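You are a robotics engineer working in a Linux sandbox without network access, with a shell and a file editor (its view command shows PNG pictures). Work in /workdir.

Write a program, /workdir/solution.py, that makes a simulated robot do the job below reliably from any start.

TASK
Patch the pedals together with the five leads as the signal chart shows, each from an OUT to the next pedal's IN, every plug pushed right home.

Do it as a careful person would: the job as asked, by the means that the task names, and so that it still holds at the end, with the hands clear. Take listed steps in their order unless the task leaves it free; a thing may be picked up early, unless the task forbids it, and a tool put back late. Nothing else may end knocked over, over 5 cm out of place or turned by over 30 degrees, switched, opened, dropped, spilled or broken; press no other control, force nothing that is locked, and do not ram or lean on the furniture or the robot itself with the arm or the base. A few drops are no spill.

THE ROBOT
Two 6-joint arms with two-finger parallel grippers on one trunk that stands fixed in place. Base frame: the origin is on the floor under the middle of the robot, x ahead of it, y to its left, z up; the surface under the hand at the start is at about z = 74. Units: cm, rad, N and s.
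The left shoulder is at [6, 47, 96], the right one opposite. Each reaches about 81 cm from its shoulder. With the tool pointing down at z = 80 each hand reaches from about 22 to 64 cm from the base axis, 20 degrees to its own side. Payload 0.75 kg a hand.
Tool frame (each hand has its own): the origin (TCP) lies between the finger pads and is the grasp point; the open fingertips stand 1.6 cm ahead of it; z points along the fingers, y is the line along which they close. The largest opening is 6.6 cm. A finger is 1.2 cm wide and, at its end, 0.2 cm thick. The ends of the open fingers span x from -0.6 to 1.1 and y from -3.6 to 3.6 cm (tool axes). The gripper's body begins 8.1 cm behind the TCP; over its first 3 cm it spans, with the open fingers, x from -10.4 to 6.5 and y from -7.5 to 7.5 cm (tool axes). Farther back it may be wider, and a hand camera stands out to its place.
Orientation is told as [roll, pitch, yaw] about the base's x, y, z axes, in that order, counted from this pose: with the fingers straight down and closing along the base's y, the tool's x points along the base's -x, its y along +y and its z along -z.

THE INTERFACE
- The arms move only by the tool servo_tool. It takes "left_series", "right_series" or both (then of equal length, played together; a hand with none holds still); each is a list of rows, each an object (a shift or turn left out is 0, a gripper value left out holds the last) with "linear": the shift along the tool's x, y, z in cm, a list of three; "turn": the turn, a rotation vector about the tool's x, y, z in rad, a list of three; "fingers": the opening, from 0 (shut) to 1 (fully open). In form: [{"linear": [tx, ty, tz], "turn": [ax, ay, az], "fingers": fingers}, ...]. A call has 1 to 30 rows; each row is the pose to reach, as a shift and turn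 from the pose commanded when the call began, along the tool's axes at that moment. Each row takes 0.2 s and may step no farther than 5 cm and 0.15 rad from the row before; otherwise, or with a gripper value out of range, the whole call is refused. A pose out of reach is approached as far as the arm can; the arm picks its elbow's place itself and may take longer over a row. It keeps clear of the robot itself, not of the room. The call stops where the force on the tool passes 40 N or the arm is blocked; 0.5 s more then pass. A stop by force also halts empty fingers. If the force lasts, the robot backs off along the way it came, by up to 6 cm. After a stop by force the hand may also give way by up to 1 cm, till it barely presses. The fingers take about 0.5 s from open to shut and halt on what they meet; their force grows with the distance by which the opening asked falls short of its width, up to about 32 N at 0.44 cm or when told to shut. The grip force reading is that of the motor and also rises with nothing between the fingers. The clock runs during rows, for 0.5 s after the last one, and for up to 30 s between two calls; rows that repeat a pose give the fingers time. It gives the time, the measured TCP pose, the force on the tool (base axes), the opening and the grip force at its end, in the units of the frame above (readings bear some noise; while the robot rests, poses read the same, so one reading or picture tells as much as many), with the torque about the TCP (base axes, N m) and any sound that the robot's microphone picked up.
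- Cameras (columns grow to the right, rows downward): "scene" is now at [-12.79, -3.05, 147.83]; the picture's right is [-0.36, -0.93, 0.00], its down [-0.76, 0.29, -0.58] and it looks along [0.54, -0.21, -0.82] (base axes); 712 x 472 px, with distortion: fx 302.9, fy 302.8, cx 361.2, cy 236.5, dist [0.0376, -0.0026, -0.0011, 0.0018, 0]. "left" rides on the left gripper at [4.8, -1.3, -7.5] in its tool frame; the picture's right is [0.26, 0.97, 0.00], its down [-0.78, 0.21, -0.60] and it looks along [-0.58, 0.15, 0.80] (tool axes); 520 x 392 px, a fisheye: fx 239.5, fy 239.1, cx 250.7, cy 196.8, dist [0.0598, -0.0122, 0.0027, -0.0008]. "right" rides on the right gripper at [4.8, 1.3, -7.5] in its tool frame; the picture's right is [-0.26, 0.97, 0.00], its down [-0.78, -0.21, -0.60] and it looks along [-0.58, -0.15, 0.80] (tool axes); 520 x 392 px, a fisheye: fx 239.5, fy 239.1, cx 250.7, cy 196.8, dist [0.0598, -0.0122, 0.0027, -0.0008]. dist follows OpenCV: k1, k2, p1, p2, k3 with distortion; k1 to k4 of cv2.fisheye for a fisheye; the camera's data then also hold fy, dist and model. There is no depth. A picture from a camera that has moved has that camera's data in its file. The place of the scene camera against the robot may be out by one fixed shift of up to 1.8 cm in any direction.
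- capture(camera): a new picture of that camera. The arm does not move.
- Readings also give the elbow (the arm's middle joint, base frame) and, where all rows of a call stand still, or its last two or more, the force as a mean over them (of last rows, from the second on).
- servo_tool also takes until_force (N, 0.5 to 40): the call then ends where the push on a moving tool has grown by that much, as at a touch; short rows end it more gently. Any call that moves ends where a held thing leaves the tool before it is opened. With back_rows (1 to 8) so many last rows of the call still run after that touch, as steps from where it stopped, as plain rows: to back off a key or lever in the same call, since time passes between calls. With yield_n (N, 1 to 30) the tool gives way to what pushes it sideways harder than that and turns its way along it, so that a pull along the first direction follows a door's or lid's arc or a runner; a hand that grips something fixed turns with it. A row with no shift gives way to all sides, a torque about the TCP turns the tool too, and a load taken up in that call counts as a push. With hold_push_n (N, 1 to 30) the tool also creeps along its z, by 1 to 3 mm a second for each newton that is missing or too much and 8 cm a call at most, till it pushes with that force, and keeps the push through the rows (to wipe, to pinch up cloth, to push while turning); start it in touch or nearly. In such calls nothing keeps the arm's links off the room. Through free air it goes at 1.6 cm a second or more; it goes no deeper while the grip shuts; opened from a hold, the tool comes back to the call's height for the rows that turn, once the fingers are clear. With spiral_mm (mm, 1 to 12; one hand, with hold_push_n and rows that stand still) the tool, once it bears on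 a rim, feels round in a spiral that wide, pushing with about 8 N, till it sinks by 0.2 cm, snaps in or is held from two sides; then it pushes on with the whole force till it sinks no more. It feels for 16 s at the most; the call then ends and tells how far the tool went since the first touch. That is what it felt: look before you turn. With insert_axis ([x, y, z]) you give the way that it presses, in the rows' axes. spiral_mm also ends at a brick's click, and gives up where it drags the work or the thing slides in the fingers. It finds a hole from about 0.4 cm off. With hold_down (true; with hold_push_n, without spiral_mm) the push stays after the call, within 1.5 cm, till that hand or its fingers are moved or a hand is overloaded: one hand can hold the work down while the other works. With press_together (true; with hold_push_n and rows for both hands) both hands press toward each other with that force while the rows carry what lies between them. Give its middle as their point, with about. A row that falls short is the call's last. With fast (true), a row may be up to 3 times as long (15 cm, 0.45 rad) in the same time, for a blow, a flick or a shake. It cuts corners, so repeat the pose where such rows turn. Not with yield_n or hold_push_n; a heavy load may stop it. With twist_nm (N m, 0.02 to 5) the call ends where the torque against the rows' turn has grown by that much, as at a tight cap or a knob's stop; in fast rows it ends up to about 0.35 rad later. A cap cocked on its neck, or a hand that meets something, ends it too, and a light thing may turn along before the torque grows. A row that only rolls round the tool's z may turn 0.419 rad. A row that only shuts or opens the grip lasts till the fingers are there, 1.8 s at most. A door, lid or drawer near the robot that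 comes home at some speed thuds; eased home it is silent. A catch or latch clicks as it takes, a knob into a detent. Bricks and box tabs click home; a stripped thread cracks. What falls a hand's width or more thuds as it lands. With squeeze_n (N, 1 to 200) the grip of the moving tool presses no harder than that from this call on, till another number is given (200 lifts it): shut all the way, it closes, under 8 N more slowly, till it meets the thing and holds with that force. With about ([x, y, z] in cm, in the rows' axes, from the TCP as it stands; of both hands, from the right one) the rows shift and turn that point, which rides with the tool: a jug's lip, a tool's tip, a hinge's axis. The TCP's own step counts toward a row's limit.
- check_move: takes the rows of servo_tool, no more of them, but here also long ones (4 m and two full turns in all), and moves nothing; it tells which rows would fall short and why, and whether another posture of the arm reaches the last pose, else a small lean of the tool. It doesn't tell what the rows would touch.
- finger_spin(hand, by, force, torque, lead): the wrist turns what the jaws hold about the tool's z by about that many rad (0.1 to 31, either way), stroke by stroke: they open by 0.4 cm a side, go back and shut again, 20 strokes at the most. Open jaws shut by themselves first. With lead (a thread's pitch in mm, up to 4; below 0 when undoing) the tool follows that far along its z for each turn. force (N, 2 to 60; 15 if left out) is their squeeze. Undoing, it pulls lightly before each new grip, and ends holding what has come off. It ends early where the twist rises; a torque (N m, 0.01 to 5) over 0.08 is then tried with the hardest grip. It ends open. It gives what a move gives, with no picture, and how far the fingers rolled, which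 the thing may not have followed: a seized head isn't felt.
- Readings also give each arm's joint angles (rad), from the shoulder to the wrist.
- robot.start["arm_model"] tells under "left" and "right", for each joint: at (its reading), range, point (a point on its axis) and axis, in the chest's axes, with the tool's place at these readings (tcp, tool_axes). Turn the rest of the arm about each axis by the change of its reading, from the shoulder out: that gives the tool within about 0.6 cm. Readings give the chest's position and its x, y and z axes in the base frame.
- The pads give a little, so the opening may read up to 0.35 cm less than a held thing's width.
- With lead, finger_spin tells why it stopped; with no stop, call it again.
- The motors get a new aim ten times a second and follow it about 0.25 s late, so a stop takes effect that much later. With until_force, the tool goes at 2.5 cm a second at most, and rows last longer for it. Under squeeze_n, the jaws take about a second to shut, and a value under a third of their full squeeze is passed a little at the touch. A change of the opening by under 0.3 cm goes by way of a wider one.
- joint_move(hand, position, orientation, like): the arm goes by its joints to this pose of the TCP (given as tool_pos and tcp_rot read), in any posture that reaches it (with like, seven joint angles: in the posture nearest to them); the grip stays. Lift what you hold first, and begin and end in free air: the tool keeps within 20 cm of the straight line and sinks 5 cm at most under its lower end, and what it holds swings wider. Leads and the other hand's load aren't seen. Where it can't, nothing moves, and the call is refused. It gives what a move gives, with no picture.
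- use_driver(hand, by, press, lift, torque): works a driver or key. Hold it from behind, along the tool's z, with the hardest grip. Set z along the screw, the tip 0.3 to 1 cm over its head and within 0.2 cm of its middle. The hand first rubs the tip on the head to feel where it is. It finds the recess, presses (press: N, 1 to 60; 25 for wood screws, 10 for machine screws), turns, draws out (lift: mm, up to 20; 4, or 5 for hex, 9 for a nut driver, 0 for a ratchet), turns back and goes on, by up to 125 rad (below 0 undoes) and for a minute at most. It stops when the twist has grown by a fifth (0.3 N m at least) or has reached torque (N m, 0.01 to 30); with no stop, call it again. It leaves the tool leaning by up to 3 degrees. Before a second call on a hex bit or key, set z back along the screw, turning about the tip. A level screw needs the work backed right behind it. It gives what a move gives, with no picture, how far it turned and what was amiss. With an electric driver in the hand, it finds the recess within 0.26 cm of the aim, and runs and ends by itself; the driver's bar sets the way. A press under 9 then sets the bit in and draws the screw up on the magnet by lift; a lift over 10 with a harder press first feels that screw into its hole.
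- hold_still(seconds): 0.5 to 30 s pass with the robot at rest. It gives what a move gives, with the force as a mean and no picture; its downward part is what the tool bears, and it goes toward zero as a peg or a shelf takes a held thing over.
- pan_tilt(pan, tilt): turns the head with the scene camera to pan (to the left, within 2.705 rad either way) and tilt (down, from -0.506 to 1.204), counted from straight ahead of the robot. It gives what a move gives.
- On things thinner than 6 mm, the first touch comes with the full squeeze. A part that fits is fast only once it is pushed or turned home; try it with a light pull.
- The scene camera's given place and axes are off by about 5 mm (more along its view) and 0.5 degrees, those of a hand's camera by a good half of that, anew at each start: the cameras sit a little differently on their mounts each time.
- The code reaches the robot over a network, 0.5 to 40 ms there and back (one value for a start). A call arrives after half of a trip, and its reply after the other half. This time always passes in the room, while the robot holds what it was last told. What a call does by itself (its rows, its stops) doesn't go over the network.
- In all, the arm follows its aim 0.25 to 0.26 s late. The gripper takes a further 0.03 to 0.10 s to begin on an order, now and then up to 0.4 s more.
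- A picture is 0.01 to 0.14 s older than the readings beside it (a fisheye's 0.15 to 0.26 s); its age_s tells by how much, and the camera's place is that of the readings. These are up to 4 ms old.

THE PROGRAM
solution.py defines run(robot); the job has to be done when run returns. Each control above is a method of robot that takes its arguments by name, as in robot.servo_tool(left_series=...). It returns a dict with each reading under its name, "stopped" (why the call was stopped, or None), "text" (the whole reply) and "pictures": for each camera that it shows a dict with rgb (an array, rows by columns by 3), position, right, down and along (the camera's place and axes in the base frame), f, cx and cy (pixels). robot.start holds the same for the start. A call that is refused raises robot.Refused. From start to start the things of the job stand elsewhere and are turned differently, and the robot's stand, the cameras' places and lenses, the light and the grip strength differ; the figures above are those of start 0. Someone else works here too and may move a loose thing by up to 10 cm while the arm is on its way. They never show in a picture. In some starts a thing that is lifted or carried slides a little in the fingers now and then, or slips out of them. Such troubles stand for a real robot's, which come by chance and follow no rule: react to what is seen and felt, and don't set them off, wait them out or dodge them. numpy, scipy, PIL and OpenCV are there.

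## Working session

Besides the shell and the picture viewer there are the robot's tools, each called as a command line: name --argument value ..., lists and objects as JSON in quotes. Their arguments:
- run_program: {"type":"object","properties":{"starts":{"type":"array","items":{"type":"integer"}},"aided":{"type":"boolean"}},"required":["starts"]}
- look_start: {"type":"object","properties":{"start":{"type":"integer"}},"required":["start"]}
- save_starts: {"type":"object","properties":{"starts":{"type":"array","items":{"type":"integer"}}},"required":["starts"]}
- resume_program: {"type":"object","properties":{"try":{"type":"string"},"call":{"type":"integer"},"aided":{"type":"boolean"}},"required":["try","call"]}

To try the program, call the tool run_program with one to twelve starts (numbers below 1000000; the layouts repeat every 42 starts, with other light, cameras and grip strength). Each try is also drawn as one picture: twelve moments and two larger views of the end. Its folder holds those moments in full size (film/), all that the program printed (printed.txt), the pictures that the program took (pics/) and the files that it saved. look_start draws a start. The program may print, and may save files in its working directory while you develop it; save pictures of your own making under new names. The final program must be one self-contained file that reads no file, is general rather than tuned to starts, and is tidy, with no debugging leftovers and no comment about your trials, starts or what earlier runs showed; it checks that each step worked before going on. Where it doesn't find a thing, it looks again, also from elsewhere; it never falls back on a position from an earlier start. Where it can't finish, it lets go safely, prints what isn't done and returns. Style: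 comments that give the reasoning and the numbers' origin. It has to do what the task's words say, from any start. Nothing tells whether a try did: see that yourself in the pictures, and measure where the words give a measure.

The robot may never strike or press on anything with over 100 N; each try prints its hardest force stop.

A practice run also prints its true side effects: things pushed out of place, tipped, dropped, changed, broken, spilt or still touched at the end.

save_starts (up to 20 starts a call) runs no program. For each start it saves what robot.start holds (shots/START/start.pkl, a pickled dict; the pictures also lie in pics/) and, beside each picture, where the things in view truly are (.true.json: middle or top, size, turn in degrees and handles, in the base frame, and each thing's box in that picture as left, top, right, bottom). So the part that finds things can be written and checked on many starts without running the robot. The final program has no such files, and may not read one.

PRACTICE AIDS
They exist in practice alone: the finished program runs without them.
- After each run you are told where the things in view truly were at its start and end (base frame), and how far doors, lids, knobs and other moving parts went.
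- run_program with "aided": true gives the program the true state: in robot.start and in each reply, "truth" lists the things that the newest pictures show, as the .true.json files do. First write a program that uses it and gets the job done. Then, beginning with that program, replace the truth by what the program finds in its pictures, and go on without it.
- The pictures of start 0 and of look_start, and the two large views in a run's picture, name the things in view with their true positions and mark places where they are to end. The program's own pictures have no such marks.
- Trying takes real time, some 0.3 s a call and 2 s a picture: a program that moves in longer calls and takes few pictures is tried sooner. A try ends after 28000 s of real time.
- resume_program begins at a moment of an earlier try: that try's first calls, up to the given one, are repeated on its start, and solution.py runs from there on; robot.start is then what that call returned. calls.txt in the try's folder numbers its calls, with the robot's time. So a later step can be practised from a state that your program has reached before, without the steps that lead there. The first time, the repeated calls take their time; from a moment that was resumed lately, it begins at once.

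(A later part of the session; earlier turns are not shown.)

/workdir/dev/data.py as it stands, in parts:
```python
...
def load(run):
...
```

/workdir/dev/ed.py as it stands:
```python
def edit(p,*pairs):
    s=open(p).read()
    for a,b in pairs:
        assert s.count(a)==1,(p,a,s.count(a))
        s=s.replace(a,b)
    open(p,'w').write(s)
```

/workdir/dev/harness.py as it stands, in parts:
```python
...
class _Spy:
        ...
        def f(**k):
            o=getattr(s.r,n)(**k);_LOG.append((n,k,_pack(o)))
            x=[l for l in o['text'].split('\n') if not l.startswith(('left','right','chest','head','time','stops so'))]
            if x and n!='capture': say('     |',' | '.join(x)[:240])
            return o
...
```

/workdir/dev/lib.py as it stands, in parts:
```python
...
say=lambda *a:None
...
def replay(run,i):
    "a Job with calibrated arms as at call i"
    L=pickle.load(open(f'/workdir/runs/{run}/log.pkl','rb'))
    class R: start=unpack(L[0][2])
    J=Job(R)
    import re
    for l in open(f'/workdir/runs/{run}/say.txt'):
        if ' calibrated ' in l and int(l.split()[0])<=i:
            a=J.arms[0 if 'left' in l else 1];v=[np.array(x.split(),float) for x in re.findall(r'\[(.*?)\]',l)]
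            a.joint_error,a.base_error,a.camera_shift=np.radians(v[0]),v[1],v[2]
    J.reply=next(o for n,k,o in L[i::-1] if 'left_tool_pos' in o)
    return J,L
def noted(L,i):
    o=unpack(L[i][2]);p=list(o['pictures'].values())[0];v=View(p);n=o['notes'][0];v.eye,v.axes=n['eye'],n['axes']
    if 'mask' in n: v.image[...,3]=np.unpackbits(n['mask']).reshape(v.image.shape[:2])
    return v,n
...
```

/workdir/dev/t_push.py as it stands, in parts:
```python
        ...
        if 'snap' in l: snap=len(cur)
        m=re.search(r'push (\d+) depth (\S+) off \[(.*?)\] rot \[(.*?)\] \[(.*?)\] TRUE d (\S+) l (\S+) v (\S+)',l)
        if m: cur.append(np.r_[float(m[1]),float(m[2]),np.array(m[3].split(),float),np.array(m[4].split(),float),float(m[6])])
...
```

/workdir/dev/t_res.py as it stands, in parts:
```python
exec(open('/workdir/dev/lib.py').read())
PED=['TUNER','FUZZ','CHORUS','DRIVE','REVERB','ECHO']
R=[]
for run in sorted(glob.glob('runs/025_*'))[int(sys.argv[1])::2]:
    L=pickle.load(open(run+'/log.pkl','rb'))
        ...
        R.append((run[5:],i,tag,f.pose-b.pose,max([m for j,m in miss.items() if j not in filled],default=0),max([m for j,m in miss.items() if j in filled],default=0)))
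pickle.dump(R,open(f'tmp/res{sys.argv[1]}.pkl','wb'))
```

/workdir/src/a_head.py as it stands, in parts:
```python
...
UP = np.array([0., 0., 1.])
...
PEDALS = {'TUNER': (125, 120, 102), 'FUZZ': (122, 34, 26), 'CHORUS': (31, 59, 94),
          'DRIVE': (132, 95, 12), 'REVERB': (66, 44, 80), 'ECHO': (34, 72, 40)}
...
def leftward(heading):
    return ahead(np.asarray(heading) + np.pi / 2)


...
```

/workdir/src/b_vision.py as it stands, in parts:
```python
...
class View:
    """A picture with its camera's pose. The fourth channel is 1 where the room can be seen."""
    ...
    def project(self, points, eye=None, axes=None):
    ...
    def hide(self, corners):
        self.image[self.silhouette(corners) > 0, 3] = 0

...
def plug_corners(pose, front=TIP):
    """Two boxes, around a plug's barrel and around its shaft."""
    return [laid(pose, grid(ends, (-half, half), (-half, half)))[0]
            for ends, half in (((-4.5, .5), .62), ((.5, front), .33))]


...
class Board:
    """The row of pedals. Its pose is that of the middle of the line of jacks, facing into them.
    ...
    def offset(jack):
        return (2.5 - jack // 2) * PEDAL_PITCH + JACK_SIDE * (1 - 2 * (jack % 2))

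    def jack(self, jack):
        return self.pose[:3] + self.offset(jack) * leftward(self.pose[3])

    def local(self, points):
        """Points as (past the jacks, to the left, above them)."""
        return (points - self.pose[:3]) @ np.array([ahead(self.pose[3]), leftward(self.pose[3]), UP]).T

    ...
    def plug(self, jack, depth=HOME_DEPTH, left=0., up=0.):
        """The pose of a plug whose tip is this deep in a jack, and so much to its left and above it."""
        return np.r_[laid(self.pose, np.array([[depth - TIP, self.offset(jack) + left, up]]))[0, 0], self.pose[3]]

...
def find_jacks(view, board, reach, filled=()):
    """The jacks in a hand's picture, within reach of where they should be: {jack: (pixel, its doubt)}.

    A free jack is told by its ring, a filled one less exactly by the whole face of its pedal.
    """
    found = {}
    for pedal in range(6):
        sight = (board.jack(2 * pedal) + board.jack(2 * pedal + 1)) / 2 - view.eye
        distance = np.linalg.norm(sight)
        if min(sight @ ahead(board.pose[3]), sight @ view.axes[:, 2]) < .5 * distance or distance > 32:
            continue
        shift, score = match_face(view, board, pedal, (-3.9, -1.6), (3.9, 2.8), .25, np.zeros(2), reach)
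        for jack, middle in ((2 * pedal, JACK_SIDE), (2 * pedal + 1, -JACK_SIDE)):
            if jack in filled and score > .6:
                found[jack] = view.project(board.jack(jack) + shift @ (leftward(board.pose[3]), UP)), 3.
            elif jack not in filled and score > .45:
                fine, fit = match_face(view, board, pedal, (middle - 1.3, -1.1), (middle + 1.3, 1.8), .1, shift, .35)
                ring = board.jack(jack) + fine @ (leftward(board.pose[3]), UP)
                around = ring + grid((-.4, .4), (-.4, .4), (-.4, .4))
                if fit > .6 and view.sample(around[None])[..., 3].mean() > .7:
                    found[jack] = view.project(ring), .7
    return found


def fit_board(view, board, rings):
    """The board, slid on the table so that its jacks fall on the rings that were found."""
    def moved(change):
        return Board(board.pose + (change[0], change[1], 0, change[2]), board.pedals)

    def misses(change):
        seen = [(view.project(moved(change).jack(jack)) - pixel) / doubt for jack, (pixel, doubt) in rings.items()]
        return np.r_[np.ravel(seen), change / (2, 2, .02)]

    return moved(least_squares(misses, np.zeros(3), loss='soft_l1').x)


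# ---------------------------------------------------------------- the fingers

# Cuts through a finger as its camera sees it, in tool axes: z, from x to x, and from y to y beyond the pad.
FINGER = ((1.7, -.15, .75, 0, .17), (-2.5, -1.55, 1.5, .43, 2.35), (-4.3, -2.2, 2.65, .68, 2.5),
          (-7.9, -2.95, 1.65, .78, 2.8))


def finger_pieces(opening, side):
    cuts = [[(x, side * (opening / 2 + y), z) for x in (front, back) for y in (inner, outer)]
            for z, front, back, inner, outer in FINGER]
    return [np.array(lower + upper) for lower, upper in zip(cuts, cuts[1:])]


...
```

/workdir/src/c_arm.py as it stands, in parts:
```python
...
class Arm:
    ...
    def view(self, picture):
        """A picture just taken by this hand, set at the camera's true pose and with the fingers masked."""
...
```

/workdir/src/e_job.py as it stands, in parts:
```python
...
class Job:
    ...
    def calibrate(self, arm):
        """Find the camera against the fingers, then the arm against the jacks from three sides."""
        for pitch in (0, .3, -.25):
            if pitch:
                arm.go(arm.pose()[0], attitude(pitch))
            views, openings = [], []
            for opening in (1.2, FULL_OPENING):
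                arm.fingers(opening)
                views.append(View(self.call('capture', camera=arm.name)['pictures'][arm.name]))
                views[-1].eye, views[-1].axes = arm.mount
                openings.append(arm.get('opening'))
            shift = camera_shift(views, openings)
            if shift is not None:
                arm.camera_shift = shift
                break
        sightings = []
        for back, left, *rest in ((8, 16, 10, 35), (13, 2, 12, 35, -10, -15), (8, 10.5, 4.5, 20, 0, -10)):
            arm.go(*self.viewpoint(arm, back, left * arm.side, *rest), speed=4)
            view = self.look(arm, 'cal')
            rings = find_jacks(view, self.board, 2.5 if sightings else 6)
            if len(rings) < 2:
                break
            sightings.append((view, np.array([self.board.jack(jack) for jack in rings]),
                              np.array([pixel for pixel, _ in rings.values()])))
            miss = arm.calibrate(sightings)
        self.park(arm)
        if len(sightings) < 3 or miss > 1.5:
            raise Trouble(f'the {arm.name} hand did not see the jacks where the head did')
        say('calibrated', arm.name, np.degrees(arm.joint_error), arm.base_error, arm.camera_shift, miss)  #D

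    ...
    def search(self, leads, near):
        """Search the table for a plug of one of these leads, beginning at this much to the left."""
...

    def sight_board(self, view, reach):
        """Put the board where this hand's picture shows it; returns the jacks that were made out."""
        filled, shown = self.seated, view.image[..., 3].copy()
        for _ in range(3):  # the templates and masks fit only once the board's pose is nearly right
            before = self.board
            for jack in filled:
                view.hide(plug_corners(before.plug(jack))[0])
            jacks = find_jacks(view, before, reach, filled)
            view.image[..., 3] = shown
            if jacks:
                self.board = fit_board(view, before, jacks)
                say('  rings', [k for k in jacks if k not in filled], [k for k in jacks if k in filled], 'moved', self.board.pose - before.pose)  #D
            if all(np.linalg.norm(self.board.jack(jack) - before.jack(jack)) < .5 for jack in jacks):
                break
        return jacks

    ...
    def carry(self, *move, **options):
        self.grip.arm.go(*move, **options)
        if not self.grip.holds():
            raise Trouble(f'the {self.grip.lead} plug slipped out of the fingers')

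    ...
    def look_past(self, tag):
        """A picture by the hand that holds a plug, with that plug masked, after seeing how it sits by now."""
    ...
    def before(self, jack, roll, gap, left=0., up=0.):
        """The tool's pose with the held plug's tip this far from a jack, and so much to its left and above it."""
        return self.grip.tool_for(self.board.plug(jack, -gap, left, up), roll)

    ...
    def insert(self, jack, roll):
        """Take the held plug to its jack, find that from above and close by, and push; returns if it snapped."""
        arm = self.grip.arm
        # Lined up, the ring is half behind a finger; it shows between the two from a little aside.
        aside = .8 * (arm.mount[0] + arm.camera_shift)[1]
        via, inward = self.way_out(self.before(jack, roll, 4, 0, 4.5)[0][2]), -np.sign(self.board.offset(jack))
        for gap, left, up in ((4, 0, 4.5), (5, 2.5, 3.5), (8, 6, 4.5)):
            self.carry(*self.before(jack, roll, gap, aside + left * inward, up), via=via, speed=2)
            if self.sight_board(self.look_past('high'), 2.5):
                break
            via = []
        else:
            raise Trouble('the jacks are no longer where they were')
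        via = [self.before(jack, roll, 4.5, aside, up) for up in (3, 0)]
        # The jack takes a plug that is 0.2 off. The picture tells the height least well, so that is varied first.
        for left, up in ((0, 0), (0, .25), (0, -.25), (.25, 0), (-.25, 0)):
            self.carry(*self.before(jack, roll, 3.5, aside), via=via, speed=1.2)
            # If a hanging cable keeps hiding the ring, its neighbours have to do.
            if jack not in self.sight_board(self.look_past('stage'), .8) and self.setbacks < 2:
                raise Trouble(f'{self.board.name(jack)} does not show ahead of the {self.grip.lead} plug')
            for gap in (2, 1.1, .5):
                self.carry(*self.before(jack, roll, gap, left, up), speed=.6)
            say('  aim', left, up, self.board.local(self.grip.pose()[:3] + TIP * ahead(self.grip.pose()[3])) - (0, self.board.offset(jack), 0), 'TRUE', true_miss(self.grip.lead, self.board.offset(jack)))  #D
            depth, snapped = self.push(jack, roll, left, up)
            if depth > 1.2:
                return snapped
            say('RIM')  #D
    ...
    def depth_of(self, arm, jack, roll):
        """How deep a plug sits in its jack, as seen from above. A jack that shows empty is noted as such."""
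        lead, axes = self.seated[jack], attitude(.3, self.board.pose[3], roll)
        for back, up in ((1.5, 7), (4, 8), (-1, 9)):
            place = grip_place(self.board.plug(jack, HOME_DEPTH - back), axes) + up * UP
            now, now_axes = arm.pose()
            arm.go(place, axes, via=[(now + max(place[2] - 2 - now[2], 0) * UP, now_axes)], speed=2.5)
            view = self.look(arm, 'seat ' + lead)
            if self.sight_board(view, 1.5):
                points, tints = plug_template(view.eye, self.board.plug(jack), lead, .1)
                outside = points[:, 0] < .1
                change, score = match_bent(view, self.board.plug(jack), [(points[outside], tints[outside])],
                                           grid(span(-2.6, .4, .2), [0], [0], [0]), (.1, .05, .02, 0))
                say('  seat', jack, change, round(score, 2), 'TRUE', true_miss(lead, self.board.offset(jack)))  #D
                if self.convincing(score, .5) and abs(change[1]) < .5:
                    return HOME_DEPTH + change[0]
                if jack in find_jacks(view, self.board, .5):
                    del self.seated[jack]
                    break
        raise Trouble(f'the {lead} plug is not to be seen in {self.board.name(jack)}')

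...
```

```bash
cd /workdir && cp -r src dev/src_v6 && python3 - <<'EOF'
exec(open('dev/ed.py').read())
s=open('src/b_vision.py').read()
a=s.index('def fit_board');b=s.index('# ---------------------------------------------------------------- the fingers')
s=s[:a]+'''def fit_board(view, board, rings):
    """The board, slid on the table so that its jacks fall on the rings that were found: (board, those jacks).

    Print and glare can pass for a ring, so one is left out where that costs less than a miss of five doubts.
    """
    def moved(change):
        return Board(board.pose + (change[0], change[1], 0, change[2]), board.pedals)

    def misses(change, jacks):
        seen = [(view.project(moved(change).jack(jack)) - rings[jack][0]) / rings[jack][1] for jack in jacks]
        return np.r_[np.ravel(seen), change / (2, 2, .02)]

    def fit(jacks):
        result = least_squares(misses, np.zeros(3), loss='soft_l1', args=(jacks,))
        unlikely = np.r_[result.fun[:-3], result.x / (1, 1, .012)]  # the head camera has placed it this well
        return unlikely @ unlikely + 25 * (len(rings) - len(jacks)), moved(result.x), jacks

    fits = [fit(set(rings))]
    while fits[-1][2]:
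        fits.append(min((fit(fits[-1][2] - {jack}) for jack in fits[-1][2]), key=lambda result: result[0]))
    return min(fits, key=lambda result: result[0])[1:]


'''+s[b:]
open('src/b_vision.py','w').write(s)
edit('src/e_job.py',
('''            jacks = find_jacks(view, before, reach, filled)
            view.image[..., 3] = shown
            if jacks:
                self.board = fit_board(view, before, jacks)
                say('  rings', [k for k in jacks if k not in filled], [k for k in jacks if k in filled], 'moved', self.board.pose - before.pose)  #D
''','''            rings = find_jacks(view, before, reach, filled)
            view.image[..., 3] = shown
            self.board, jacks = fit_board(view, before, rings)
            say('  rings', [k for k in jacks if k not in filled], [k for k in jacks if k in filled], 'moved', self.board.pose - before.pose, *(['DROPPED', set(rings) - jacks] * (set(rings) != jacks)))  #D
'''),
('''        for gap, left, up in ((4, 0, 4.5), (5, 2.5, 3.5), (8, 6, 4.5)):
            self.carry(*self.before(jack, roll, gap, aside + left * inward, up), via=via, speed=2)
            if self.sight_board(self.look_past('high'), 2.5):
                break
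            via = []
        else:
''','''        expected, places = self.board, [self.board.jack(jack)]
        for gap, left, up in ((4, 0, 4.5), (5, 2.5, 3.5), (8, 6, 4.5)):
            self.carry(*self.before(jack, roll, gap, aside + left * inward, up), via=via, speed=2)
            if self.sight_board(self.look_past('high'), 2.5):
                # A jack far from where it was expected may be a false match, so it has to show there twice.
                if min(np.linalg.norm(self.board.jack(jack) - place) for place in places) < 1:
                    break
                places.append(self.board.jack(jack))
            self.board, via = expected, []
        else:
'''))
EOF
cat > dev/t_res2.py <<'EOF'
exec(open('/workdir/dev/lib.py').read())
new_fit=fit_board
s=open('dev/src_v6/b_vision.py').read();exec(s[s.index('def fit_board'):s.index('# ---------------------------------------------------------------- the fingers')]);old_fit=fit_board
PED=['TUNER','FUZZ','CHORUS','DRIVE','REVERB','ECHO']
T=[]
for run in (sorted(glob.glob('runs/025_*'))+sorted(glob.glob('runs/028_*')))[int(sys.argv[1])::2]:
    L=pickle.load(open(run+'/log.pkl','rb'))
    res=[(int(l.split()[0]),l.split()[2],int(l.split()[3])) for l in open(run+'/say.txt') if 'RESULT' in l]
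    for i,(n,k,o) in enumerate(L):
        if n!='capture' or 'notes' not in o: continue
        tag=o['notes'][0]['tag'].split()[0]
        if tag not in ('high','stage','seat'): continue
        v,nt=noted(L,i)
        if tag!='seat':
            for c in plug_corners(nt['grip']): v.hide(c)
        filled={j for c,l,j in res if c<=i}
        b=Board(nt['board'],PED)
        for j in filled: v.hide(plug_corners(b.plug(j))[0])
        r=find_jacks(v,b,{'high':2.5,'stage':.8,'seat':1.5}[tag],filled)
        t=time.time();f,js=new_fit(v,b,r);T.append(time.time()-t)
        if js!=set(r): print(run[5:],i,tag,'target',next((j for c,l,j in res if c>=i),None),list(r),'dropped',set(r)-js,'new',f.pose-b.pose,'old',old_fit(v,b,r).pose-b.pose,flush=True)
print(len(T),np.mean(T),max(T))
EOF
(python3 dev/t_res2.py 0 > tmp/r0 2>&1 & python3 dev/t_res2.py 1 > tmp/r1 2>&1; wait); cat tmp/r0 tmp/r1
```

```text
025_start265 60 stage target 3 [3, 6] dropped {6} new [ 0.25 -0.16  0.   -0.  ] old [-0.42 -0.18  0.   -0.05]
025_start290 134 high target 3 [0, 6, 7, 8] dropped {0} new [ 0.03 -0.04  0.   -0.  ] old [-0.17  0.08  0.    0.01]
028_start297 488 high target 7 [6, 7, 10, 11] dropped {10, 11} new [-0.04 -0.11  0.   -0.  ] old [ 0.15 -0.1   0.   -0.03]
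028_start301 409 high target 2 [0, 4, 5, 6, 7] dropped {0} new [-0.01 -0.02  0.    0.  ] old [-0.02  0.03  0.    0.01]
028_start305 71 stage target 6 [6, 9, 10] dropped {6} new [ 0.48 -0.18  0.   -0.01] old [ 0.35  0.14  0.   -0.02]
028_start305 166 stage target 5 [0, 5, 8, 9] dropped {0, 5} new [ 0.32 -0.34  0.   -0.  ] old [-0.08  0.08  0.    0.01]
028_start305 564 stage target 7 [6, 7, 10, 11] dropped {11} new [ 0.46  0.39  0.   -0.01] old [ 0.46  0.35  0.   -0.02]
028_start305 619 stage target 8 [8, 11] dropped {8} new [ 0.4  -0.49  0.    0.  ] old [ 0.5   0.48  0.   -0.02]
396 0.10653456292971215 0.7619678974151611
028_start306 609 high target None [0, 4, 5, 6, 7] dropped {0} new [-0.09 -0.07  0.   -0.  ] old [ 0.74 -0.22  0.   -0.25]
028_start306 634 high target None [0, 4, 5, 6, 7] dropped {0} new [-0.06 -0.09  0.   -0.  ] old [ 0.79 -0.25  0.   -0.24]
028_start306 657 high target None [0, 4, 5, 6, 7] dropped {0} new [-0.14 -0.12  0.   -0.  ] old [ 0.79 -0.36  0.   -0.26]
028_start306 680 high target None [0, 4, 5, 6, 7] dropped {0} new [-0.08 -0.08  0.   -0.  ] old [ 0.75 -0.18  0.   -0.24]
028_start306 714 high target None [0, 4, 5, 6, 7] dropped {0} new [-0.07 -0.17  0.    0.  ] old [ 0.69 -0.15  0.   -0.24]
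028_start306 736 high target None [0, 4, 5, 6, 7] dropped {0} new [-0.08 -0.08  0.    0.  ] old [ 0.76 -0.16  0.   -0.25]
028_start306 759 high target None [0, 4, 5, 6, 7] dropped {0} new [-0.08 -0.08  0.   -0.  ] old [ 0.83 -0.28  0.   -0.25]
028_start306 784 high target None [0, 4, 5, 6, 7] dropped {0} new [-0.04 -0.08  0.    0.  ] old [ 0.86 -0.24  0.   -0.25]
028_start306 816 high target None [0, 4, 5, 6, 7] dropped {0} new [-0.12 -0.06  0.   -0.  ] old [ 0.72 -0.17  0.   -0.25]
028_start306 841 high target None [0, 4, 5, 6, 7] dropped {0} new [ 0.03 -0.15  0.    0.  ] old [ 0.87 -0.26  0.   -0.24]
028_start306 866 high target None [0, 4, 5, 6, 7] dropped {0} new [-0.07  0.04  0.   -0.  ] old [ 0.83 -0.18  0.   -0.26]
028_start306 891 high target None [0, 4, 5, 6, 7] dropped {0} new [-0.03 -0.08  0.   -0.  ] old [ 0.8  -0.18  0.   -0.24]
028_start306 925 high target None [0, 4, 5, 6, 7] dropped {0} new [ 0.01 -0.09  0.   -0.  ] old [ 0.78 -0.14  0.   -0.24]
028_start306 950 high target None [0, 4, 5, 6, 7] dropped {0} new [-0.1  -0.06  0.    0.  ] old [ 0.81 -0.2   0.   -0.26]
028_start306 973 high target None [0, 4, 5] dropped {0} new [-0.08 -0.05  0.    0.  ] old [-0.94  0.35  0.   -0.33]
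028_start306 998 high target None [0, 4, 5, 6, 7] dropped {0} new [-0.05 -0.18  0.   -0.  ] old [ 0.74 -0.27  0.   -0.24]
028_start306 1032 high target None [0, 4, 5, 6, 7] dropped {0} new [-0.11 -0.01  0.    0.  ] old [ 0.8  -0.14  0.   -0.25]
028_start306 1057 high target None [0, 4, 5] dropped {0} new [-0.12  0.02  0.    0.  ] old [-0.99  0.5   0.   -0.32]
028_start306 1080 high target None [0, 4, 5, 6, 7] dropped {0} new [-0.08 -0.19  0.    0.  ] old [ 0.76 -0.29  0.   -0.24]
426 0.0991496871894514 0.49077773094177246
```

```bash
cd /workdir && grep -n "calibrated\| aim \|RIM\|RESULT\|rings" runs/028_start305/say.txt | cut -c1-170 | head -90
```

```text
8:15 calibrated left [-0.1   0.03  0.4  -1.52  1.23 -1.28] [-0.8   1.06  0.52] [ 0.02 -0.02 -0.26] 0.34463066908611495
14:26 calibrated right [-1.28 -0.15 -0.14  4.88  0.45  5.03] [-0.68  1.11 -0.  ] [ 0.18 -0.03 -0.18] 0.3186899072782552
79:69   rings [10, 11] [] moved [ 0.58 -0.12  0.    0.  ]
80:69   rings [10, 11] [] moved [ 0.04 -0.03  0.   -0.  ]
83:71   rings [6, 9, 10] [] moved [ 0.35  0.14  0.   -0.02]
87:74   aim 0 0 [-0.53  0.04 -0.07] TRUE d -0.26 l -0.28 v 0.04 yaw -1 tilt 91
106:93   rings [4, 5, 7, 8, 9] [6] moved [-0.62  0.19  0.    0.01]
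107:93   rings [4, 5, 7] [6] moved [-0.04  0.15  0.    0.  ]
109:93 RESULT yellow 6
135:112   rings [7, 8] [6] moved [ 0.29  0.1   0.   -0.01]
138:114   rings [3, 7] [6] moved [ 0.06 -0.01  0.   -0.01]
142:117   aim 0 0 [-0.59  0.01 -0.02] TRUE d -0.74 l -0.08 v 0.18 yaw -1 tilt 92
162:137   rings [2, 4, 5] [3] moved [-0.3   0.01  0.    0.01]
164:137 RESULT yellow 3
196:164   rings [8, 9, 10] [] moved [ 0.42  0.06  0.   -0.  ]
199:166   rings [0, 5, 8, 9] [] moved [-0.08  0.08  0.    0.01]
203:169   aim 0 0 [-0.53 -0.02  0.01] TRUE d -0.85 l -0.24 v 0.20 yaw 0 tilt 90
223:189   rings [4, 7] [5, 6] moved [-0.04  0.11  0.   -0.  ]
225:189 RESULT blue 5
274:225   rings [7] [3, 6] moved [ 0.16  0.08  0.   -0.  ]
277:227   rings [2] [3, 5, 6] moved [-0.1  -0.06  0.   -0.01]
281:230   aim 0 0 [-0.52  0.02 -0.06] TRUE d -0.83 l -0.02 v 0.14 yaw 0 tilt 91
302:251   rings [0, 1, 4] [2, 3, 5] moved [-0.12  0.04  0.    0.01]
304:251 RESULT blue 2
328:269   rings [] [5, 6] moved [0.24 0.19 0.   0.  ]
356:291   rings [7, 8, 9] [5] moved [ 0.21  0.16  0.   -0.  ]
359:293   rings [4, 7, 8] [5, 6] moved [ 0.18  0.01  0.   -0.01]
363:296   aim 0 0 [-0.49 -0.02  0.07] TRUE d -0.54 l -0.18 v 0.28 yaw -1 tilt 87
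381:314   rings [7] [2, 3, 4, 5, 6] moved [-0.18 -0.04  0.    0.02]
383:314 RESULT red 4
406:333   rings [] [4, 5] moved [-0.17  0.08  0.    0.  ]
409:335   rings [1] [4, 5] moved [ 0.07 -0.14  0.   -0.01]
497:393   rings [7] [2, 3, 4, 5, 6] moved [0.16 0.1  0.   0.01]
570:448   rings [] [4, 5] moved [-0.12  0.04  0.    0.  ]
573:450   rings [1] [4, 5] moved [ 0.12 -0.06  0.   -0.01]
577:453   aim 0 0 [-0.49 -0.    0.05] TRUE d -0.62 l -0.06 v 0.14 yaw -1 tilt 91
595:471   rings [0] [1, 2, 3] moved [-0.13 -0.01  0.    0.  ]
597:471 RESULT red 1
647:515   rings [7, 10] [4, 5, 6] moved [ 0.   -0.02  0.   -0.  ]
650:517   rings [7, 10] [6] moved [-0.01  0.01  0.    0.  ]
654:520   aim 0 0 [-0.48  0.03  0.  ] TRUE d -0.80 l -0.07 v 0.00 yaw 0 tilt 90
676:542   rings [8, 9, 11] [10] moved [-0.03 -0.06  0.    0.  ]
678:542 RESULT white 10
699:562   rings [11] [10] moved [ 0.68 -0.06  0.    0.  ]
700:562   rings [11] [10] moved [ 0.01 -0.03  0.    0.  ]
703:564   rings [7, 11] [6, 10] moved [ 0.46  0.35  0.   -0.02]
704:564   rings [7, 11] [6, 10] moved [ 0.08  0.    0.   -0.  ]
708:567   aim 0 0 [-0.46  0.01 -0.06] TRUE d -0.38 l 0.01 v 0.14 yaw -1 tilt 91
727:586   rings [8, 9] [6, 7] moved [-0.68 -0.15  0.    0.01]
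728:586   rings [8, 9] [6, 7] moved [-0.05  0.    0.    0.  ]
730:586 RESULT white 7
765:617   rings [11] [10] moved [ 1.03 -0.22  0.    0.  ]
766:617   rings [11] [10] moved [ 0.03 -0.05  0.    0.  ]
769:619   rings [8, 11] [] moved [ 0.5   0.48  0.   -0.02]
770:619   rings [8, 11] [] moved [ 0.19  0.02  0.   -0.01]
774:622   aim 0 0 [-0.59 -0.08 -0.02] TRUE d -0.19 l -0.15 v 0.10 yaw -2 tilt 90
796:645   rings [9, 11] [6, 7, 8] moved [-0.42 -0.38  0.    0.06]
797:645   rings [9, 11] [6, 7, 8, 10] moved [-0.04 -0.07  0.    0.  ]
807:655   rings [9, 11] [6, 7, 8, 10] moved [ 0.05 -0.    0.    0.  ]
809:655 RESULT green 8
817:659   rings [9, 11] [6, 7, 8, 10] moved [0.57 0.11 0.   0.  ]
818:659   rings [9, 11] [6, 7, 8, 10] moved [ 0.03 -0.02  0.   -0.  ]
841:683   rings [] [6, 7] moved [ 0.   -0.09  0.    0.  ]
844:685   rings [11] [6, 7, 10] moved [-0.15  0.04  0.    0.01]
848:688   aim 0 0 [-0.48  0.04 -0.05] TRUE d -0.87 l 0.12 v 0.00 yaw 0 tilt 90
867:707   rings [9] [8, 10, 11] moved [ 0.12 -0.1   0.   -0.  ]
869:707 RESULT green 11
874:711   rings [0] [1, 2, 3] moved [-0.14 -0.08  0.    0.  ]
878:713   rings [0] [1, 2, 3, 4, 5] moved [ 0.11  0.12  0.   -0.  ]
882:715   rings [] [2, 3, 4, 5] moved [ 0.06  0.05  0.   -0.  ]
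886:717   rings [] [2, 3, 4, 5, 6, 7] moved [0.15 0.06 0.   0.01]
901:733   rings [] [2, 3, 4, 5, 6, 7] moved [0.   0.03 0.   0.  ]
905:735   rings [] [4, 5, 6, 7] moved [ 0.08 -0.01  0.    0.  ]
909:737   rings [9] [4, 5, 6, 7, 8] moved [ 0.07 -0.04  0.    0.  ]
913:739   rings [9] [6, 7, 8] moved [ 0.05 -0.03  0.    0.  ]
917:741   rings [9] [6, 7, 8, 10, 11] moved [ 0.1   0.01  0.   -0.  ]
935:758   rings [9] [6, 7, 8, 10, 11] moved [ 0.52 -0.08  0.    0.01]
936:758   rings [9] [6, 7, 8, 10, 11] moved [-0.06 -0.01  0.    0.  ]
941:761   rings [9] [8, 10, 11] moved [-0.62 -0.27  0.   -0.  ]
942:761   rings [9] [8, 10, 11] moved [-0.01 -0.01  0.   -0.  ]
946:763   rings [9] [8, 10, 11] moved [-0.   -0.02  0.   -0.  ]
```

```bash
cd /workdir && grep -c RIM runs/02[5-8]_*/say.txt | grep -v ":0"; cat > dev/t_res3.py <<'EOF'
exec(open('/workdir/dev/lib.py').read())
s=open('dev/src_v6/b_vision.py').read();exec(s[s.index('def fit_board'):s.index('# ---------------------------------------------------------------- the fingers')].replace('fit_board','old_fit'))
PED=['TUNER','FUZZ','CHORUS','DRIVE','REVERB','ECHO']
import re
out=[]
for run in (sorted(glob.glob('runs/02[678]_*')))[int(sys.argv[1])::2]:
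    L=pickle.load(open(run+'/log.pkl','rb'))
    lines=open(run+'/say.txt').read().split('\n')
    res=[(int(l.split()[0]),l.split()[2],int(l.split()[3])) for l in lines if 'RESULT' in l]
    aims={int(l.split()[0]):l for l in lines if ' aim 0 0' in l}
    for i,(n,k,o) in enumerate(L):
        if n!='capture' or 'notes' not in o: continue
        tag=o['notes'][0]['tag'].split()[0]
        if tag!='stage' or i+3 not in aims: continue
        v,nt=noted(L,i)
        for c in plug_corners(nt['grip']): v.hide(c)
        filled={j for c,l,j in res if c<=i}
        b=Board(nt['board'],PED)
        jack=int(np.argmin([abs(b.local(nt['grip'][:3])[1]-b.offset(j)) for j in range(12)]));filled.discard(jack)
        for j in filled: v.hide(plug_corners(b.plug(j))[0])
        r=find_jacks(v,b,.8,filled)
        m=re.search(r'\[(.*?)\] TRUE d (\S+) l (\S+) v (\S+)',aims[i+3]);own=np.array(m[1].split(),float)
        v.image=None;v.lens={k:x for k,x in v.lens.items() if k!='rgb'}
        out.append((run[5:],i,jack,(v.eye,v.axes,v.lens),b.pose,r,np.array([float(m[k]) for k in (2,3,4)])-own))
pickle.dump(out,open(f'tmp/res{sys.argv[1]}.pkl','wb'))
EOF
(python3 dev/t_res3.py 0 > tmp/r0 2>&1 & python3 dev/t_res3.py 1 > tmp/r1 2>&1; wait); cat tmp/r0 tmp/r1
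cat > dev/t_res4.py <<'EOF'
exec(open('/workdir/dev/lib.py').read())
s=open('dev/src_v6/b_vision.py').read();exec(s[s.index('def fit_board'):s.index('# ---------------------------------------------------------------- the fingers')].replace('fit_board','old_fit'))
R=pickle.load(open('tmp/res0.pkl','rb'))+pickle.load(open('tmp/res1.pkl','rb'))
print(len(R))
for mult in (1,2,3,5,100):
    E=[];N=[]
    for run,i,jack,(e,a,lens),pose,r,err in R:
        if jack not in r: continue
        v=View.__new__(View);v.eye,v.axes,v.lens=e,a,lens;b=Board(pose,None)
        o=old_fit(v,b,r);n=old_fit(v,b,{j:(p,d if j==jack else max(d,.7*mult)) for j,(p,d) in r.items()})
        E.append(err+o.local(n.jack(jack))-o.local(o.jack(jack)));N.append(sum(d<1 for p,d in r.values()))
    E=np.array(E);N=np.array(N);print(mult,len(E),E.mean(0),E.std(0).round(3).tolist(),np.percentile(np.abs(E[:,1]),[90,99,100]),'multi',E[N>1].std(0).round(3).tolist())
EOF
python3 dev/t_res4.py
```

```text
runs/025_start265/say.txt:1
runs/025_start278/say.txt:2
runs/025_start280/say.txt:1
runs/025_start287/say.txt:1
runs/026_start295/say.txt:3
runs/026_start296/say.txt:5
runs/026_start305/say.txt:1
runs/027_start280/say.txt:1
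runs/027_start319/say.txt:6
runs/027_start333/say.txt:2
runs/028_start297/say.txt:2
runs/028_start301/say.txt:1
265
1 264 [-0.14 -0.04  0.08] [0.175, 0.084, 0.144] [0.15 0.23 0.32] multi [0.186, 0.087, 0.161]
2 264 [-0.13 -0.03  0.08] [0.173, 0.079, 0.144] [0.15 0.21 0.26] multi [0.183, 0.08, 0.161]
3 264 [-0.13 -0.03  0.08] [0.173, 0.079, 0.144] [0.14 0.2  0.26] multi [0.184, 0.079, 0.161]
5 264 [-0.12 -0.03  0.08] [0.176, 0.078, 0.144] [0.14 0.2  0.26] multi [0.187, 0.078, 0.161]
100 264 [-0.11 -0.03  0.08] [0.181, 0.078, 0.144] [0.14 0.2  0.25] multi [0.193, 0.078, 0.161]
```

```bash
cd /workdir && python3 - <<'EOF'
exec(open('dev/ed.py').read())
edit('src/b_vision.py',
('''    """The jacks in a hand's picture, within reach of where they should be: {jack: (pixel, its doubt)}.
''','''    """The jacks in a hand's picture, within reach of where they should be: {jack: pixel}.
'''),
('''shift @ (leftward(board.pose[3]), UP)), 3.''','''shift @ (leftward(board.pose[3]), UP))'''),
('''view.project(ring), .7''','''view.project(ring)'''),
('''def fit_board(view, board, rings):''','''def fit_board(view, board, rings, doubts):'''),
('''    Print and glare can pass for a ring, so one is left out where that costs less than a miss of five doubts.
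''','''    Print and glare can pass for a ring, so one that costs more than a miss of six doubts is left out.
'''),
('''- rings[jack][0]) / rings[jack][1] for jack in jacks]''','''- rings[jack]) / doubts[jack] for jack in jacks]'''),
('''+ 25 * (len(rings)''','''+ 6 ** 2 * (len(rings)'''))
edit('src/e_job.py',
('''            sightings.append((view, np.array([self.board.jack(jack) for jack in rings]),
                              np.array([pixel for pixel, _ in rings.values()])))
''','''            sightings.append((view, np.array([self.board.jack(jack) for jack in rings]), np.array([*rings.values()])))
'''),
('''    def sight_board(self, view, reach):
        """Put the board where this hand's picture shows it; returns the jacks that were made out."""
        filled, shown = self.seated, view.image[..., 3].copy()
''','''    def sight_board(self, view, wanted, reach):
        """Put the board where this hand's picture shows it, above all the wanted jack; returns the jacks made out."""
        filled, shown = self.seated, view.image[..., 3].copy()
        # In pixels. Rings farther off are found as exactly, but what is left of the arm's errors tells on them.
        doubts = [3 if jack in filled else .7 if abs(jack - wanted) < 2 else 2 for jack in range(2 * len(PEDALS))]
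'''),
('fit_board(view, before, rings)','fit_board(view, before, rings, doubts)'),
("self.look_past('high'), 2.5)","self.look_past('high'), jack, 2.5)"),
("self.look_past('stage'), .8)","self.look_past('stage'), jack, .8)"),
("self.sight_board(view, 1.5)","self.sight_board(view, jack, 1.5)"))
EOF
cat > dev/t_res2.py <<'EOF'
exec(open('/workdir/dev/lib.py').read())
new_fit=fit_board
s=open('dev/src_v6/b_vision.py').read();exec(s[s.index('def fit_board'):s.index('# ---------------------------------------------------------------- the fingers')]);old_fit=fit_board
PED=['TUNER','FUZZ','CHORUS','DRIVE','REVERB','ECHO']
T=[];import re
for run in (sorted(glob.glob('runs/025_*'))+sorted(glob.glob('runs/02[678]_*')))[int(sys.argv[1])::2]:
    L=pickle.load(open(run+'/log.pkl','rb'));lines=open(run+'/say.txt').read().split('\n')
    res=[(int(l.split()[0]),l.split()[2],int(l.split()[3])) for l in lines if 'RESULT' in l]
    seat={int(l.split()[0]):l for l in lines if '  seat ' in l}
    for i,(n,k,o) in enumerate(L):
        if n!='capture' or 'notes' not in o: continue
        tag=o['notes'][0]['tag'].split()[0]
        if tag not in ('high','stage','seat'): continue
        v,nt=noted(L,i)
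        filled={j for c,l,j in res if c<=i};b=Board(nt['board'],PED);err=None
        if tag!='seat':
            for c in plug_corners(nt['grip']): v.hide(c)
            jack=int(np.argmin([abs(b.local(nt['grip'][:3])[1]-b.offset(j)) for j in range(12)]));filled.discard(jack)
        elif i in seat:
            jack=int(seat[i].split()[2]);filled.add(jack);m=re.search(r'\[(.*?)\].*TRUE d (\S+)',seat[i])
            if m: err=3+float(m[1].split()[0])-float(m[2])
        else: continue
        for j in filled: v.hide(plug_corners(b.plug(j))[0])
        r=find_jacks(v,b,{'high':2.5,'stage':.8,'seat':1.5}[tag],filled)
        T.append((run[5:],i,tag,jack,(v.eye,v.axes,{k:x for k,x in v.lens.items() if k!='rgb'}),b.pose,r,filled,err))
pickle.dump(T,open(f'tmp/fit{sys.argv[1]}.pkl','wb'))
EOF
(python3 dev/t_res2.py 0 > tmp/r0 2>&1 & python3 dev/t_res2.py 1 > tmp/r1 2>&1; wait); cat tmp/r0 tmp/r1
cat > dev/t_res5.py <<'EOF'
exec(open('/workdir/dev/lib.py').read())
s=open('dev/src_v6/b_vision.py').read();exec(s[s.index('def fit_board'):s.index('# ---------------------------------------------------------------- the fingers')].replace('fit_board','old_fit'))
R=pickle.load(open('tmp/fit0.pkl','rb'))+pickle.load(open('tmp/fit1.pkl','rb'));E=[]
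for run,i,tag,jack,(e,a,lens),pose,r,filled,err in R:
    if not r: continue
    v=View.__new__(View);v.eye,v.axes,v.lens=e,a,lens;b=Board(pose,None)
    o=old_fit(v,b,{j:(p,3 if j in filled else .7) for j,p in r.items()})
    n,js=fit_board(v,b,r,[3 if j in filled else .7 if abs(j-jack)<2 else 2 for j in range(12)])
    d=o.local(n.jack(jack))-o.local(o.jack(jack))
    if (js!=set(r) or np.abs(d).max()>.25): print(run,i,tag,jack,list(r),'dropped',set(r)-js,'new',n.jack(jack)-b.jack(jack),'old',o.jack(jack)-b.jack(jack),round(n.pose[3]-pose[3],3))
    if err is not None: E.append((err,err-d[0]))
E=np.array(E);print(len(E),E.mean(0),E.std(0).round(3).tolist(),np.percentile(E,[0,1,5,95,99,100],axis=0).T)
EOF
python3 dev/t_res5.py
```

```text
025_start265 60 stage 3 [3, 6] dropped {6} new [ 0.26 -0.16  0.  ] old [ 0.17 -0.2   0.  ] -0.0
028_start297 281 high 3 [6, 7] dropped set() new [-0.2  0.1  0. ] old [-0.53  0.1   0.  ] 0.003
028_start297 488 high 7 [6, 7, 10, 11] dropped {10, 11} new [-0.05 -0.11  0.  ] old [-0.07 -0.1   0.  ] -0.001
028_start301 409 high 2 [0, 4, 5, 6, 7] dropped {0} new [-0.01 -0.03  0.  ] old [-0.13  0.03  0.  ] 0.0
028_start305 71 stage 6 [6, 9, 10] dropped set() new [0.3 0.4 0. ] old [0.31 0.14 0.  ] -0.021
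028_start305 166 stage 5 [0, 5, 8, 9] dropped set() new [0.17 0.15 0.  ] old [-0.12  0.08  0.  ] -0.004
026_start296 479 stage 2 [2, 3, 4, 6, 7] dropped {4} new [0.24 0.06 0.  ] old [-0.32 -0.09  0.  ] -0.017
026_start305 56 stage 7 [2, 3, 7, 10, 11] dropped {3} new [0.08 0.24 0.  ] old [-0.19  0.19  0.  ] -0.005
027_start319 632 high 3 [1, 2, 4, 5, 6, 7] dropped {2} new [-0.06  0.02  0.  ] old [-0.08 -0.02  0.  ] 0.001
027_start327 259 stage 10 [6, 7, 10, 11] dropped {7} new [ 0.28 -0.03  0.  ] old [0.26 0.01 0.  ] 0.005
027_start331 192 stage 6 [1, 6, 10, 11] dropped {1} new [0.27 0.05 0.  ] old [0.04 0.02 0.  ] -0.01
028_start306 609 high 1 [0, 4, 5, 6, 7] dropped {0} new [-0.04 -0.07  0.  ] old [ 6.08 -0.87  0.  ] -0.003
028_start306 634 high 1 [0, 4, 5, 6, 7] dropped {0} new [-0.03 -0.09  0.  ] old [ 5.92 -0.85  0.  ] -0.002
028_start306 657 high 1 [0, 4, 5, 6, 7] dropped {0} new [-0.11 -0.12  0.  ] old [ 6.19 -1.01  0.  ] -0.001
028_start306 680 high 1 [0, 4, 5, 6, 7] dropped {0} new [-0.08 -0.08  0.  ] old [ 5.89 -0.79  0.  ] -0.0
028_start306 714 high 1 [0, 4, 5, 6, 7] dropped {0} new [-0.07 -0.17  0.  ] old [ 5.68 -0.72  0.  ] 0.0
028_start306 736 high 1 [0, 4, 5, 6, 7] dropped {0} new [-0.09 -0.08  0.  ] old [ 5.93 -0.76  0.  ] 0.0
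028_start306 759 high 1 [0, 4, 5, 6, 7] dropped {0} new [-0.08 -0.08  0.  ] old [ 6.12 -0.91  0.  ] -0.0
028_start306 784 high 1 [0, 4, 5, 6, 7] dropped {0} new [-0.05 -0.08  0.  ] old [ 6.13 -0.87  0.  ] 0.0
028_start306 816 high 1 [0, 4, 5, 6, 7] dropped {0} new [-0.1  -0.06  0.  ] old [ 5.96 -0.8   0.  ] -0.001
028_start306 841 high 1 [0, 4, 5, 6, 7] dropped {0} new [ 0.02 -0.15  0.  ] old [ 5.82 -0.81  0.  ] 0.001
028_start306 866 high 1 [0, 4, 5, 6, 7] dropped {0} new [-0.03  0.04  0.  ] old [ 6.24 -0.84  0.  ] -0.002
028_start306 891 high 1 [0, 4, 5, 6, 7] dropped {0} new [-0.03 -0.08  0.  ] old [ 5.93 -0.78  0.  ] -0.0
028_start306 925 high 1 [0, 4, 5, 6, 7] dropped {0} new [ 0.05 -0.09  0.  ] old [ 5.86 -0.72  0.  ] -0.002
028_start306 950 high 1 [0, 4, 5, 6, 7] dropped {0} new [-0.12 -0.06  0.  ] old [ 6.2  -0.86  0.  ] 0.001
028_start306 973 high 1 [0, 4, 5] dropped {0} new [-0.08 -0.05  0.  ] old [ 5.93 -0.75  0.  ] 0.0
028_start306 998 high 1 [0, 4, 5, 6, 7] dropped {0} new [-0.03 -0.18  0.  ] old [ 5.82 -0.88  0.  ] -0.001
028_start306 1032 high 1 [0, 4, 5, 6, 7] dropped {0} new [-0.14 -0.01  0.  ] old [ 6.08 -0.78  0.  ] 0.002
028_start306 1057 high 1 [0, 4, 5] dropped {0} new [-0.13  0.02  0.  ] old [ 5.69 -0.53  0.  ] 0.0
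028_start306 1080 high 1 [0, 4, 5, 6, 7] dropped {0} new [-0.1  -0.19  0.  ] old [ 5.76 -0.87  0.  ] 0.001
515 [0.14 0.14] [0.088, 0.088] [[-0.1  -0.05  0.    0.3   0.37  0.39]
 [-0.1  -0.05  0.01  0.3   0.37  0.39]]
```

```bash
cd /workdir && f=$(grep -l -i "heard: pop" runs/*/say.txt); echo $f; grep -n -B12 -A6 "heard: pop" $f | cut -c1-260; grep -h -A7 "START OVER" runs/02[78]*/say.txt | grep -A1 " held " | grep " to " | cut -c1-60,150-260 | head -30; grep -A20 " aim " runs/028_start305/say.txt | head -24 | cut -c1-200
```

```text
runs/026_start305/say.txt
703-609 choose [(13.6, 'left', array([ 4.,  0., -0.]))]
704-609 choose [(13.6, 'left', array([4., 0.]))]
705-609 choose [(0.3, 'left', array([11., -0.]))]
706-610 left to [37.2 24.  83.2] err [ 0.19 -0.07  0.02] rot [-0.  -0.1  0.2] dq [-1.  3. -6. -2.  1.  5.] way [ 1  1  1  1 -1 -1] c [ -2. -16.  -7.   0.   5.  -2.] w [ 3. 16.  8.  2.  4.  2.] F [ 3. -1.  6.] 
707-611   hover [39.22 23.17 74.65 -2.8 ] 0.48
708-611 DRAW OUT 36.004330080573375 11.391690515443234 [-3.3  -1.16  0.  ] [-5.99  0.25  0.  ]
709-613 left to [37.  22.4 77.4] err [-0.06  0.02  0.27] rot [ 0.1 -0.3  0.2] dq [ 2. -9.  5. -5.  1. 10.] way [ 1  1  1  1 -1 -1] c [ -4. -11.  -7.   0.   4.  -6.] w [ 3. 17.  8.  2.  4.  2.] F [-0.  0.  9.] 
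710-615 left to [37.  22.4 76.7] err [ 0.02 -0.02 -0.09] rot [ 0.3  0.3 -0.2] dq [ 1.  6. -8. -3.  9. -1.] way [-1  1 -1  1 -1 -1] c [ -4. -11.  -7.   0.   4.  -6.] w [ 3. 17.  8.  2.  4.  2.] F [-9.  5.  6.] 
711-616 left to [37.  22.4 76.4] err [-0.03  0.04 -0.17] rot [ 0.2  0.2 -0.2] dq [ 1.  5. -2. -3.  2. -1.] way [-1  1  1  1 -1  0] c [ -4. -11.  -7.   0.   4.  -6.] w [ 3. 17.  8.  2.  4.  2.] F [ 0. -2.  6.] 
712-617 left to [37.  22.4 76.1] err [-0.04  0.06 -0.07] rot [ 0.2  0.1 -0.3] dq [ 1.  2. -1. -4.  3. -2.] way [ 0  1  1  1 -1  0] c [ -4. -11.  -7.   0.   4.  -6.] w [ 3. 17.  8.  2.  4.  2.] F [ 1. -2.  8.] 
713-618 left to [37.  22.4 75.8] err [-0.03  0.05  0.22] rot [ 0.1  0.1 -0.2] dq [ 0. -5.  0. -3.  8. -0.] way [-1  1  0  1 -1  0] c [ -4. -11.  -7.   0.   4.  -6.] w [ 3. 17.  8.  2.  4.  2.] F [-4.  1. 14.] 
714-619   touch 0.32 usual 0.28
715:621      | heard: pop
716-621 left to [31.  22.6 76.7] err [ 0.01  0.2  -0.32] rot [ 0.3  0.3 -0.3] dq [-4.  9. -1. -2.  0. -8.] way [ 1 -1  1  1 -1  1] c [ -4. -11.  -7.   0.   4.  -6.] w [ 3. 17.  8.  2.  4.  2.] F [10. -9. -7.] 
717-622 TROUBLE the red plug had to be drawn into the open
718-624 left to [ 33.  44. 100.] err [-0.12  0.01 -0.27] rot [-0.2  0.6 -0.4] dq [ -4.   5.   4.   6.   1. -13.] way [-1 -1 -1 -1  1  1] c [  1. -13.  -8.  -2.   1.   1.] w [ 1. 18.  9.  3.  3.  4.] F [ 1. -1. -9.] 
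719-625 board 0.94 [ 0.03 -0.02  0.    0.  ] [(51.4, 17.8, 78.5, -3.0, 0)]
720-625   seen red [40.56 22.48 74.65 -2.  ] 0.5
721-625 choose [(21.3, 'left', array([-10.,  17.,  -0.]))]
654 left to [39.  32.8 80. ] err [0.52 0.11 0.06] rot [-0.5 -2.   5.   4.] w [ 3. 16.  6.  2.  6.  4.] F [14. -3. -7.] 
546 left to [51.  12.9 79.9] err [0.84 0.03 0.12] rot [-0.3  1.  10.   2.] w [ 4. 14.  3.  4.  5.  2.] F [ 27. -16.  -9.] 
91 left to [36.9  4.  79.8] err [1.09 0.15 0.08] rot [-0.1 -4.   1.  -0.] w [ 2. 15.  6.  2.  6.  2.] F [ 20. -20.  -9.] 
443 left to [37.8 25.6 79.7] err [0.53 0.11 0.09] rot [-0.3 -7.   4.  10.] w [ 3. 17.  5.  2.  5.  2.] F [13. -6. -9.] 
98 right to [ 45.6 -31.2  79.8] err [ 0.64 -0.    0.09] rot  -3.  -2.  -0.   3.] w [ 1. 15.  7.  2.  5.  2.] F [ 24.   8. -10.] 
392 right to [ 46. -22.  80.] err [ 0.66 -0.04  0.05] rot [ 5.   5.  -1.  -5.] w [ 2. 14.  5.  2.  7.  3.] F [23. 12. -8.] 
397 left to [40.3 26.4 79.7] err [0.59 0.09 0.14] rot [ 0.  -4.   1.   3.] w [ 2. 15.  8.  3.  4.  5.] F [15. -5. -7.] 
663 left to [41.4  7.5 79.8] err [1.06 0.2  0.19] rot [-0.3  3.   2.  -2.] w [ 2. 16.  6.  2.  2.  2.] F [ 24. -21. -10.] 
695 left to [40.3  3.9 79.8] err [1.03 0.11 0.1 ] rot [-0.3  1. -12.  -7.] w [ 4. 18.  7.  7.  4.  6.] F [ 24. -22. -11.] 
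797 left to [40.5  3.9 79.7] err [0.96 0.14 0.15] rot [-0.5 -3. -15.  -0.] w [ 4. 21.  7.  6.  6.  6.] F [ 22. -21. -11.] 
906 left to [40.4  3.9 79.8] err [0.87 0.15 0.1 ] rot [-0.3 -8.  -9.   6.] w [ 4. 19.  6.  7.  3.  6.] F [ 21. -22. -11.] 
1013 left to [40.4  3.9 79.8] err [0.89 0.09 0.11] rot [-0.3 -1.  -8.  -2.] w [ 4. 20.  5.  6.  2.  6.] F [ 22. -20. -11.] 
74   aim 0 0 [-0.53  0.04 -0.07] TRUE d -0.26 l -0.28 v 0.04 yaw -1 tilt 91
75   push 0 depth -0.24 off [ 0.03 -0.  ] rot [ 0.1  0.  -0.1] [-10.  10.   4.] TRUE d 0.04 l -0.26 v 0.04 yaw -1 tilt 91
76   push 0 depth 0.05 off [ 0.13 -0.13] rot [0.4 0.2 0. ] [-9.  8.  4.] TRUE d 0.34 l -0.14 v -0.06 yaw -1 tilt 91
77   push 0 depth 0.28 off [ 0.15 -0.15] rot [0.2 0.2 0.2] [-12.  11.   2.] TRUE d 0.54 l -0.13 v -0.06 yaw -1 tilt 91
78   push 0 depth 0.58 off [ 0.15 -0.13] rot [0.1 0.2 0.2] [-12.  12.   2.] TRUE d 0.84 l -0.12 v -0.06 yaw -1 tilt 91
79   push 0 depth 0.79 off [ 0.14 -0.18] rot [0.1 0.1 0.3] [-12.  12.   2.] TRUE d 1.04 l -0.05 v -0.06 yaw 0 tilt 91
80   push 0 depth 1.11 off [ 0.16 -0.16] rot [0.2 0.2 0.4] [-14.  13.   4.] TRUE d 1.44 l -0.03 v 0.00 yaw 0 tilt 90
81   push 0 depth 1.44 off [ 0.18 -0.17] rot [0.3 0.4 0.4] [-15.  13.   3.] TRUE d 1.74 l -0.01 v 0.00 yaw 0 tilt 90
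82   push 0 depth 1.60 off [ 0.15 -0.16] rot [0.3 0.5 0.7] [-19.  16.   6.] TRUE d 1.84 l -0.00 v 0.00 yaw 0 tilt 90
83   push 0 depth 1.62 off [ 0.13 -0.16] rot [0.3 0.7 0.8] [-20.  15.   6.] TRUE d 1.94 l 0.00 v 0.00 yaw 0 tilt 90
84   push 2 depth 1.62 off [ 0.14 -0.15] rot [0.5 0.9 0.7] [-21.  16.   4.] TRUE d 1.94 l 0.00 v 0.00 yaw 0 tilt 90
85   push 4 depth 1.75 off [ 0.11 -0.17] rot [0.1 0.8 0.9] [-15.   8.   6.] TRUE d 2.04 l -0.09 v 0.00 yaw 0 tilt 90
86   push 6 depth 1.86 off [ 0.15 -0.16] rot [0.3 0.6 0.4] [-20.  13.   4.] TRUE d 2.14 l 0.01 v 0.00 yaw 0 tilt 90
87   push 8 depth 2.25 off [ 0.14 -0.19] rot [-0.1  0.3  0.5] [-18.  10.   3.] TRUE d 2.54 l -0.07 v -0.06 yaw 0 tilt 91
88      | heard: snap
88   push 8 depth 2.64 off [ 0.18 -0.2 ] rot [-0.1  0.1  0.3] [-23.  15.   1.] TRUE d 2.94 l -0.05 v -0.06 yaw 0 tilt 91
89   push 8 depth 2.74 off [ 0.19 -0.19] rot [-0.1  0.1  0.3] [-24.  14.   1.] TRUE d 3.04 l -0.04 v -0.06 yaw 0 tilt 91
91 choose [(0.0, 'left', array([18., -0.]))]
92 left to [41.6 17.2 86.8] err [ 0.03 -0.03 -0.2 ] rot [ 0.3  0.1 -0.1] dq [ 0.  7. -5. -1.  3. -1.] way [ 1 -1  1  1  1 -1] c [ -1. -19.  -7.   3.  -1.  -3.] w [ 2. 17.  5.  2.  2.  3.] F [ 9. -7. -
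93   rings [4, 5, 7, 8, 9] [6] moved [-0.62  0.19  0.    0.01]
93   rings [4, 5, 7] [6] moved [-0.04  0.15  0.    0.  ]
--
117   aim 0 0 [-0.59  0.01 -0.02] TRUE d -0.74 l -0.08 v 0.18 yaw -1 tilt 92
118   push 0 depth -0.27 off [ 0.07 -0.07] rot [ 0.3  0.1 -0.1] [-9.  5.  3.] TRUE d -0.44 l -0.06 v 0.18 yaw -1 tilt 92
```

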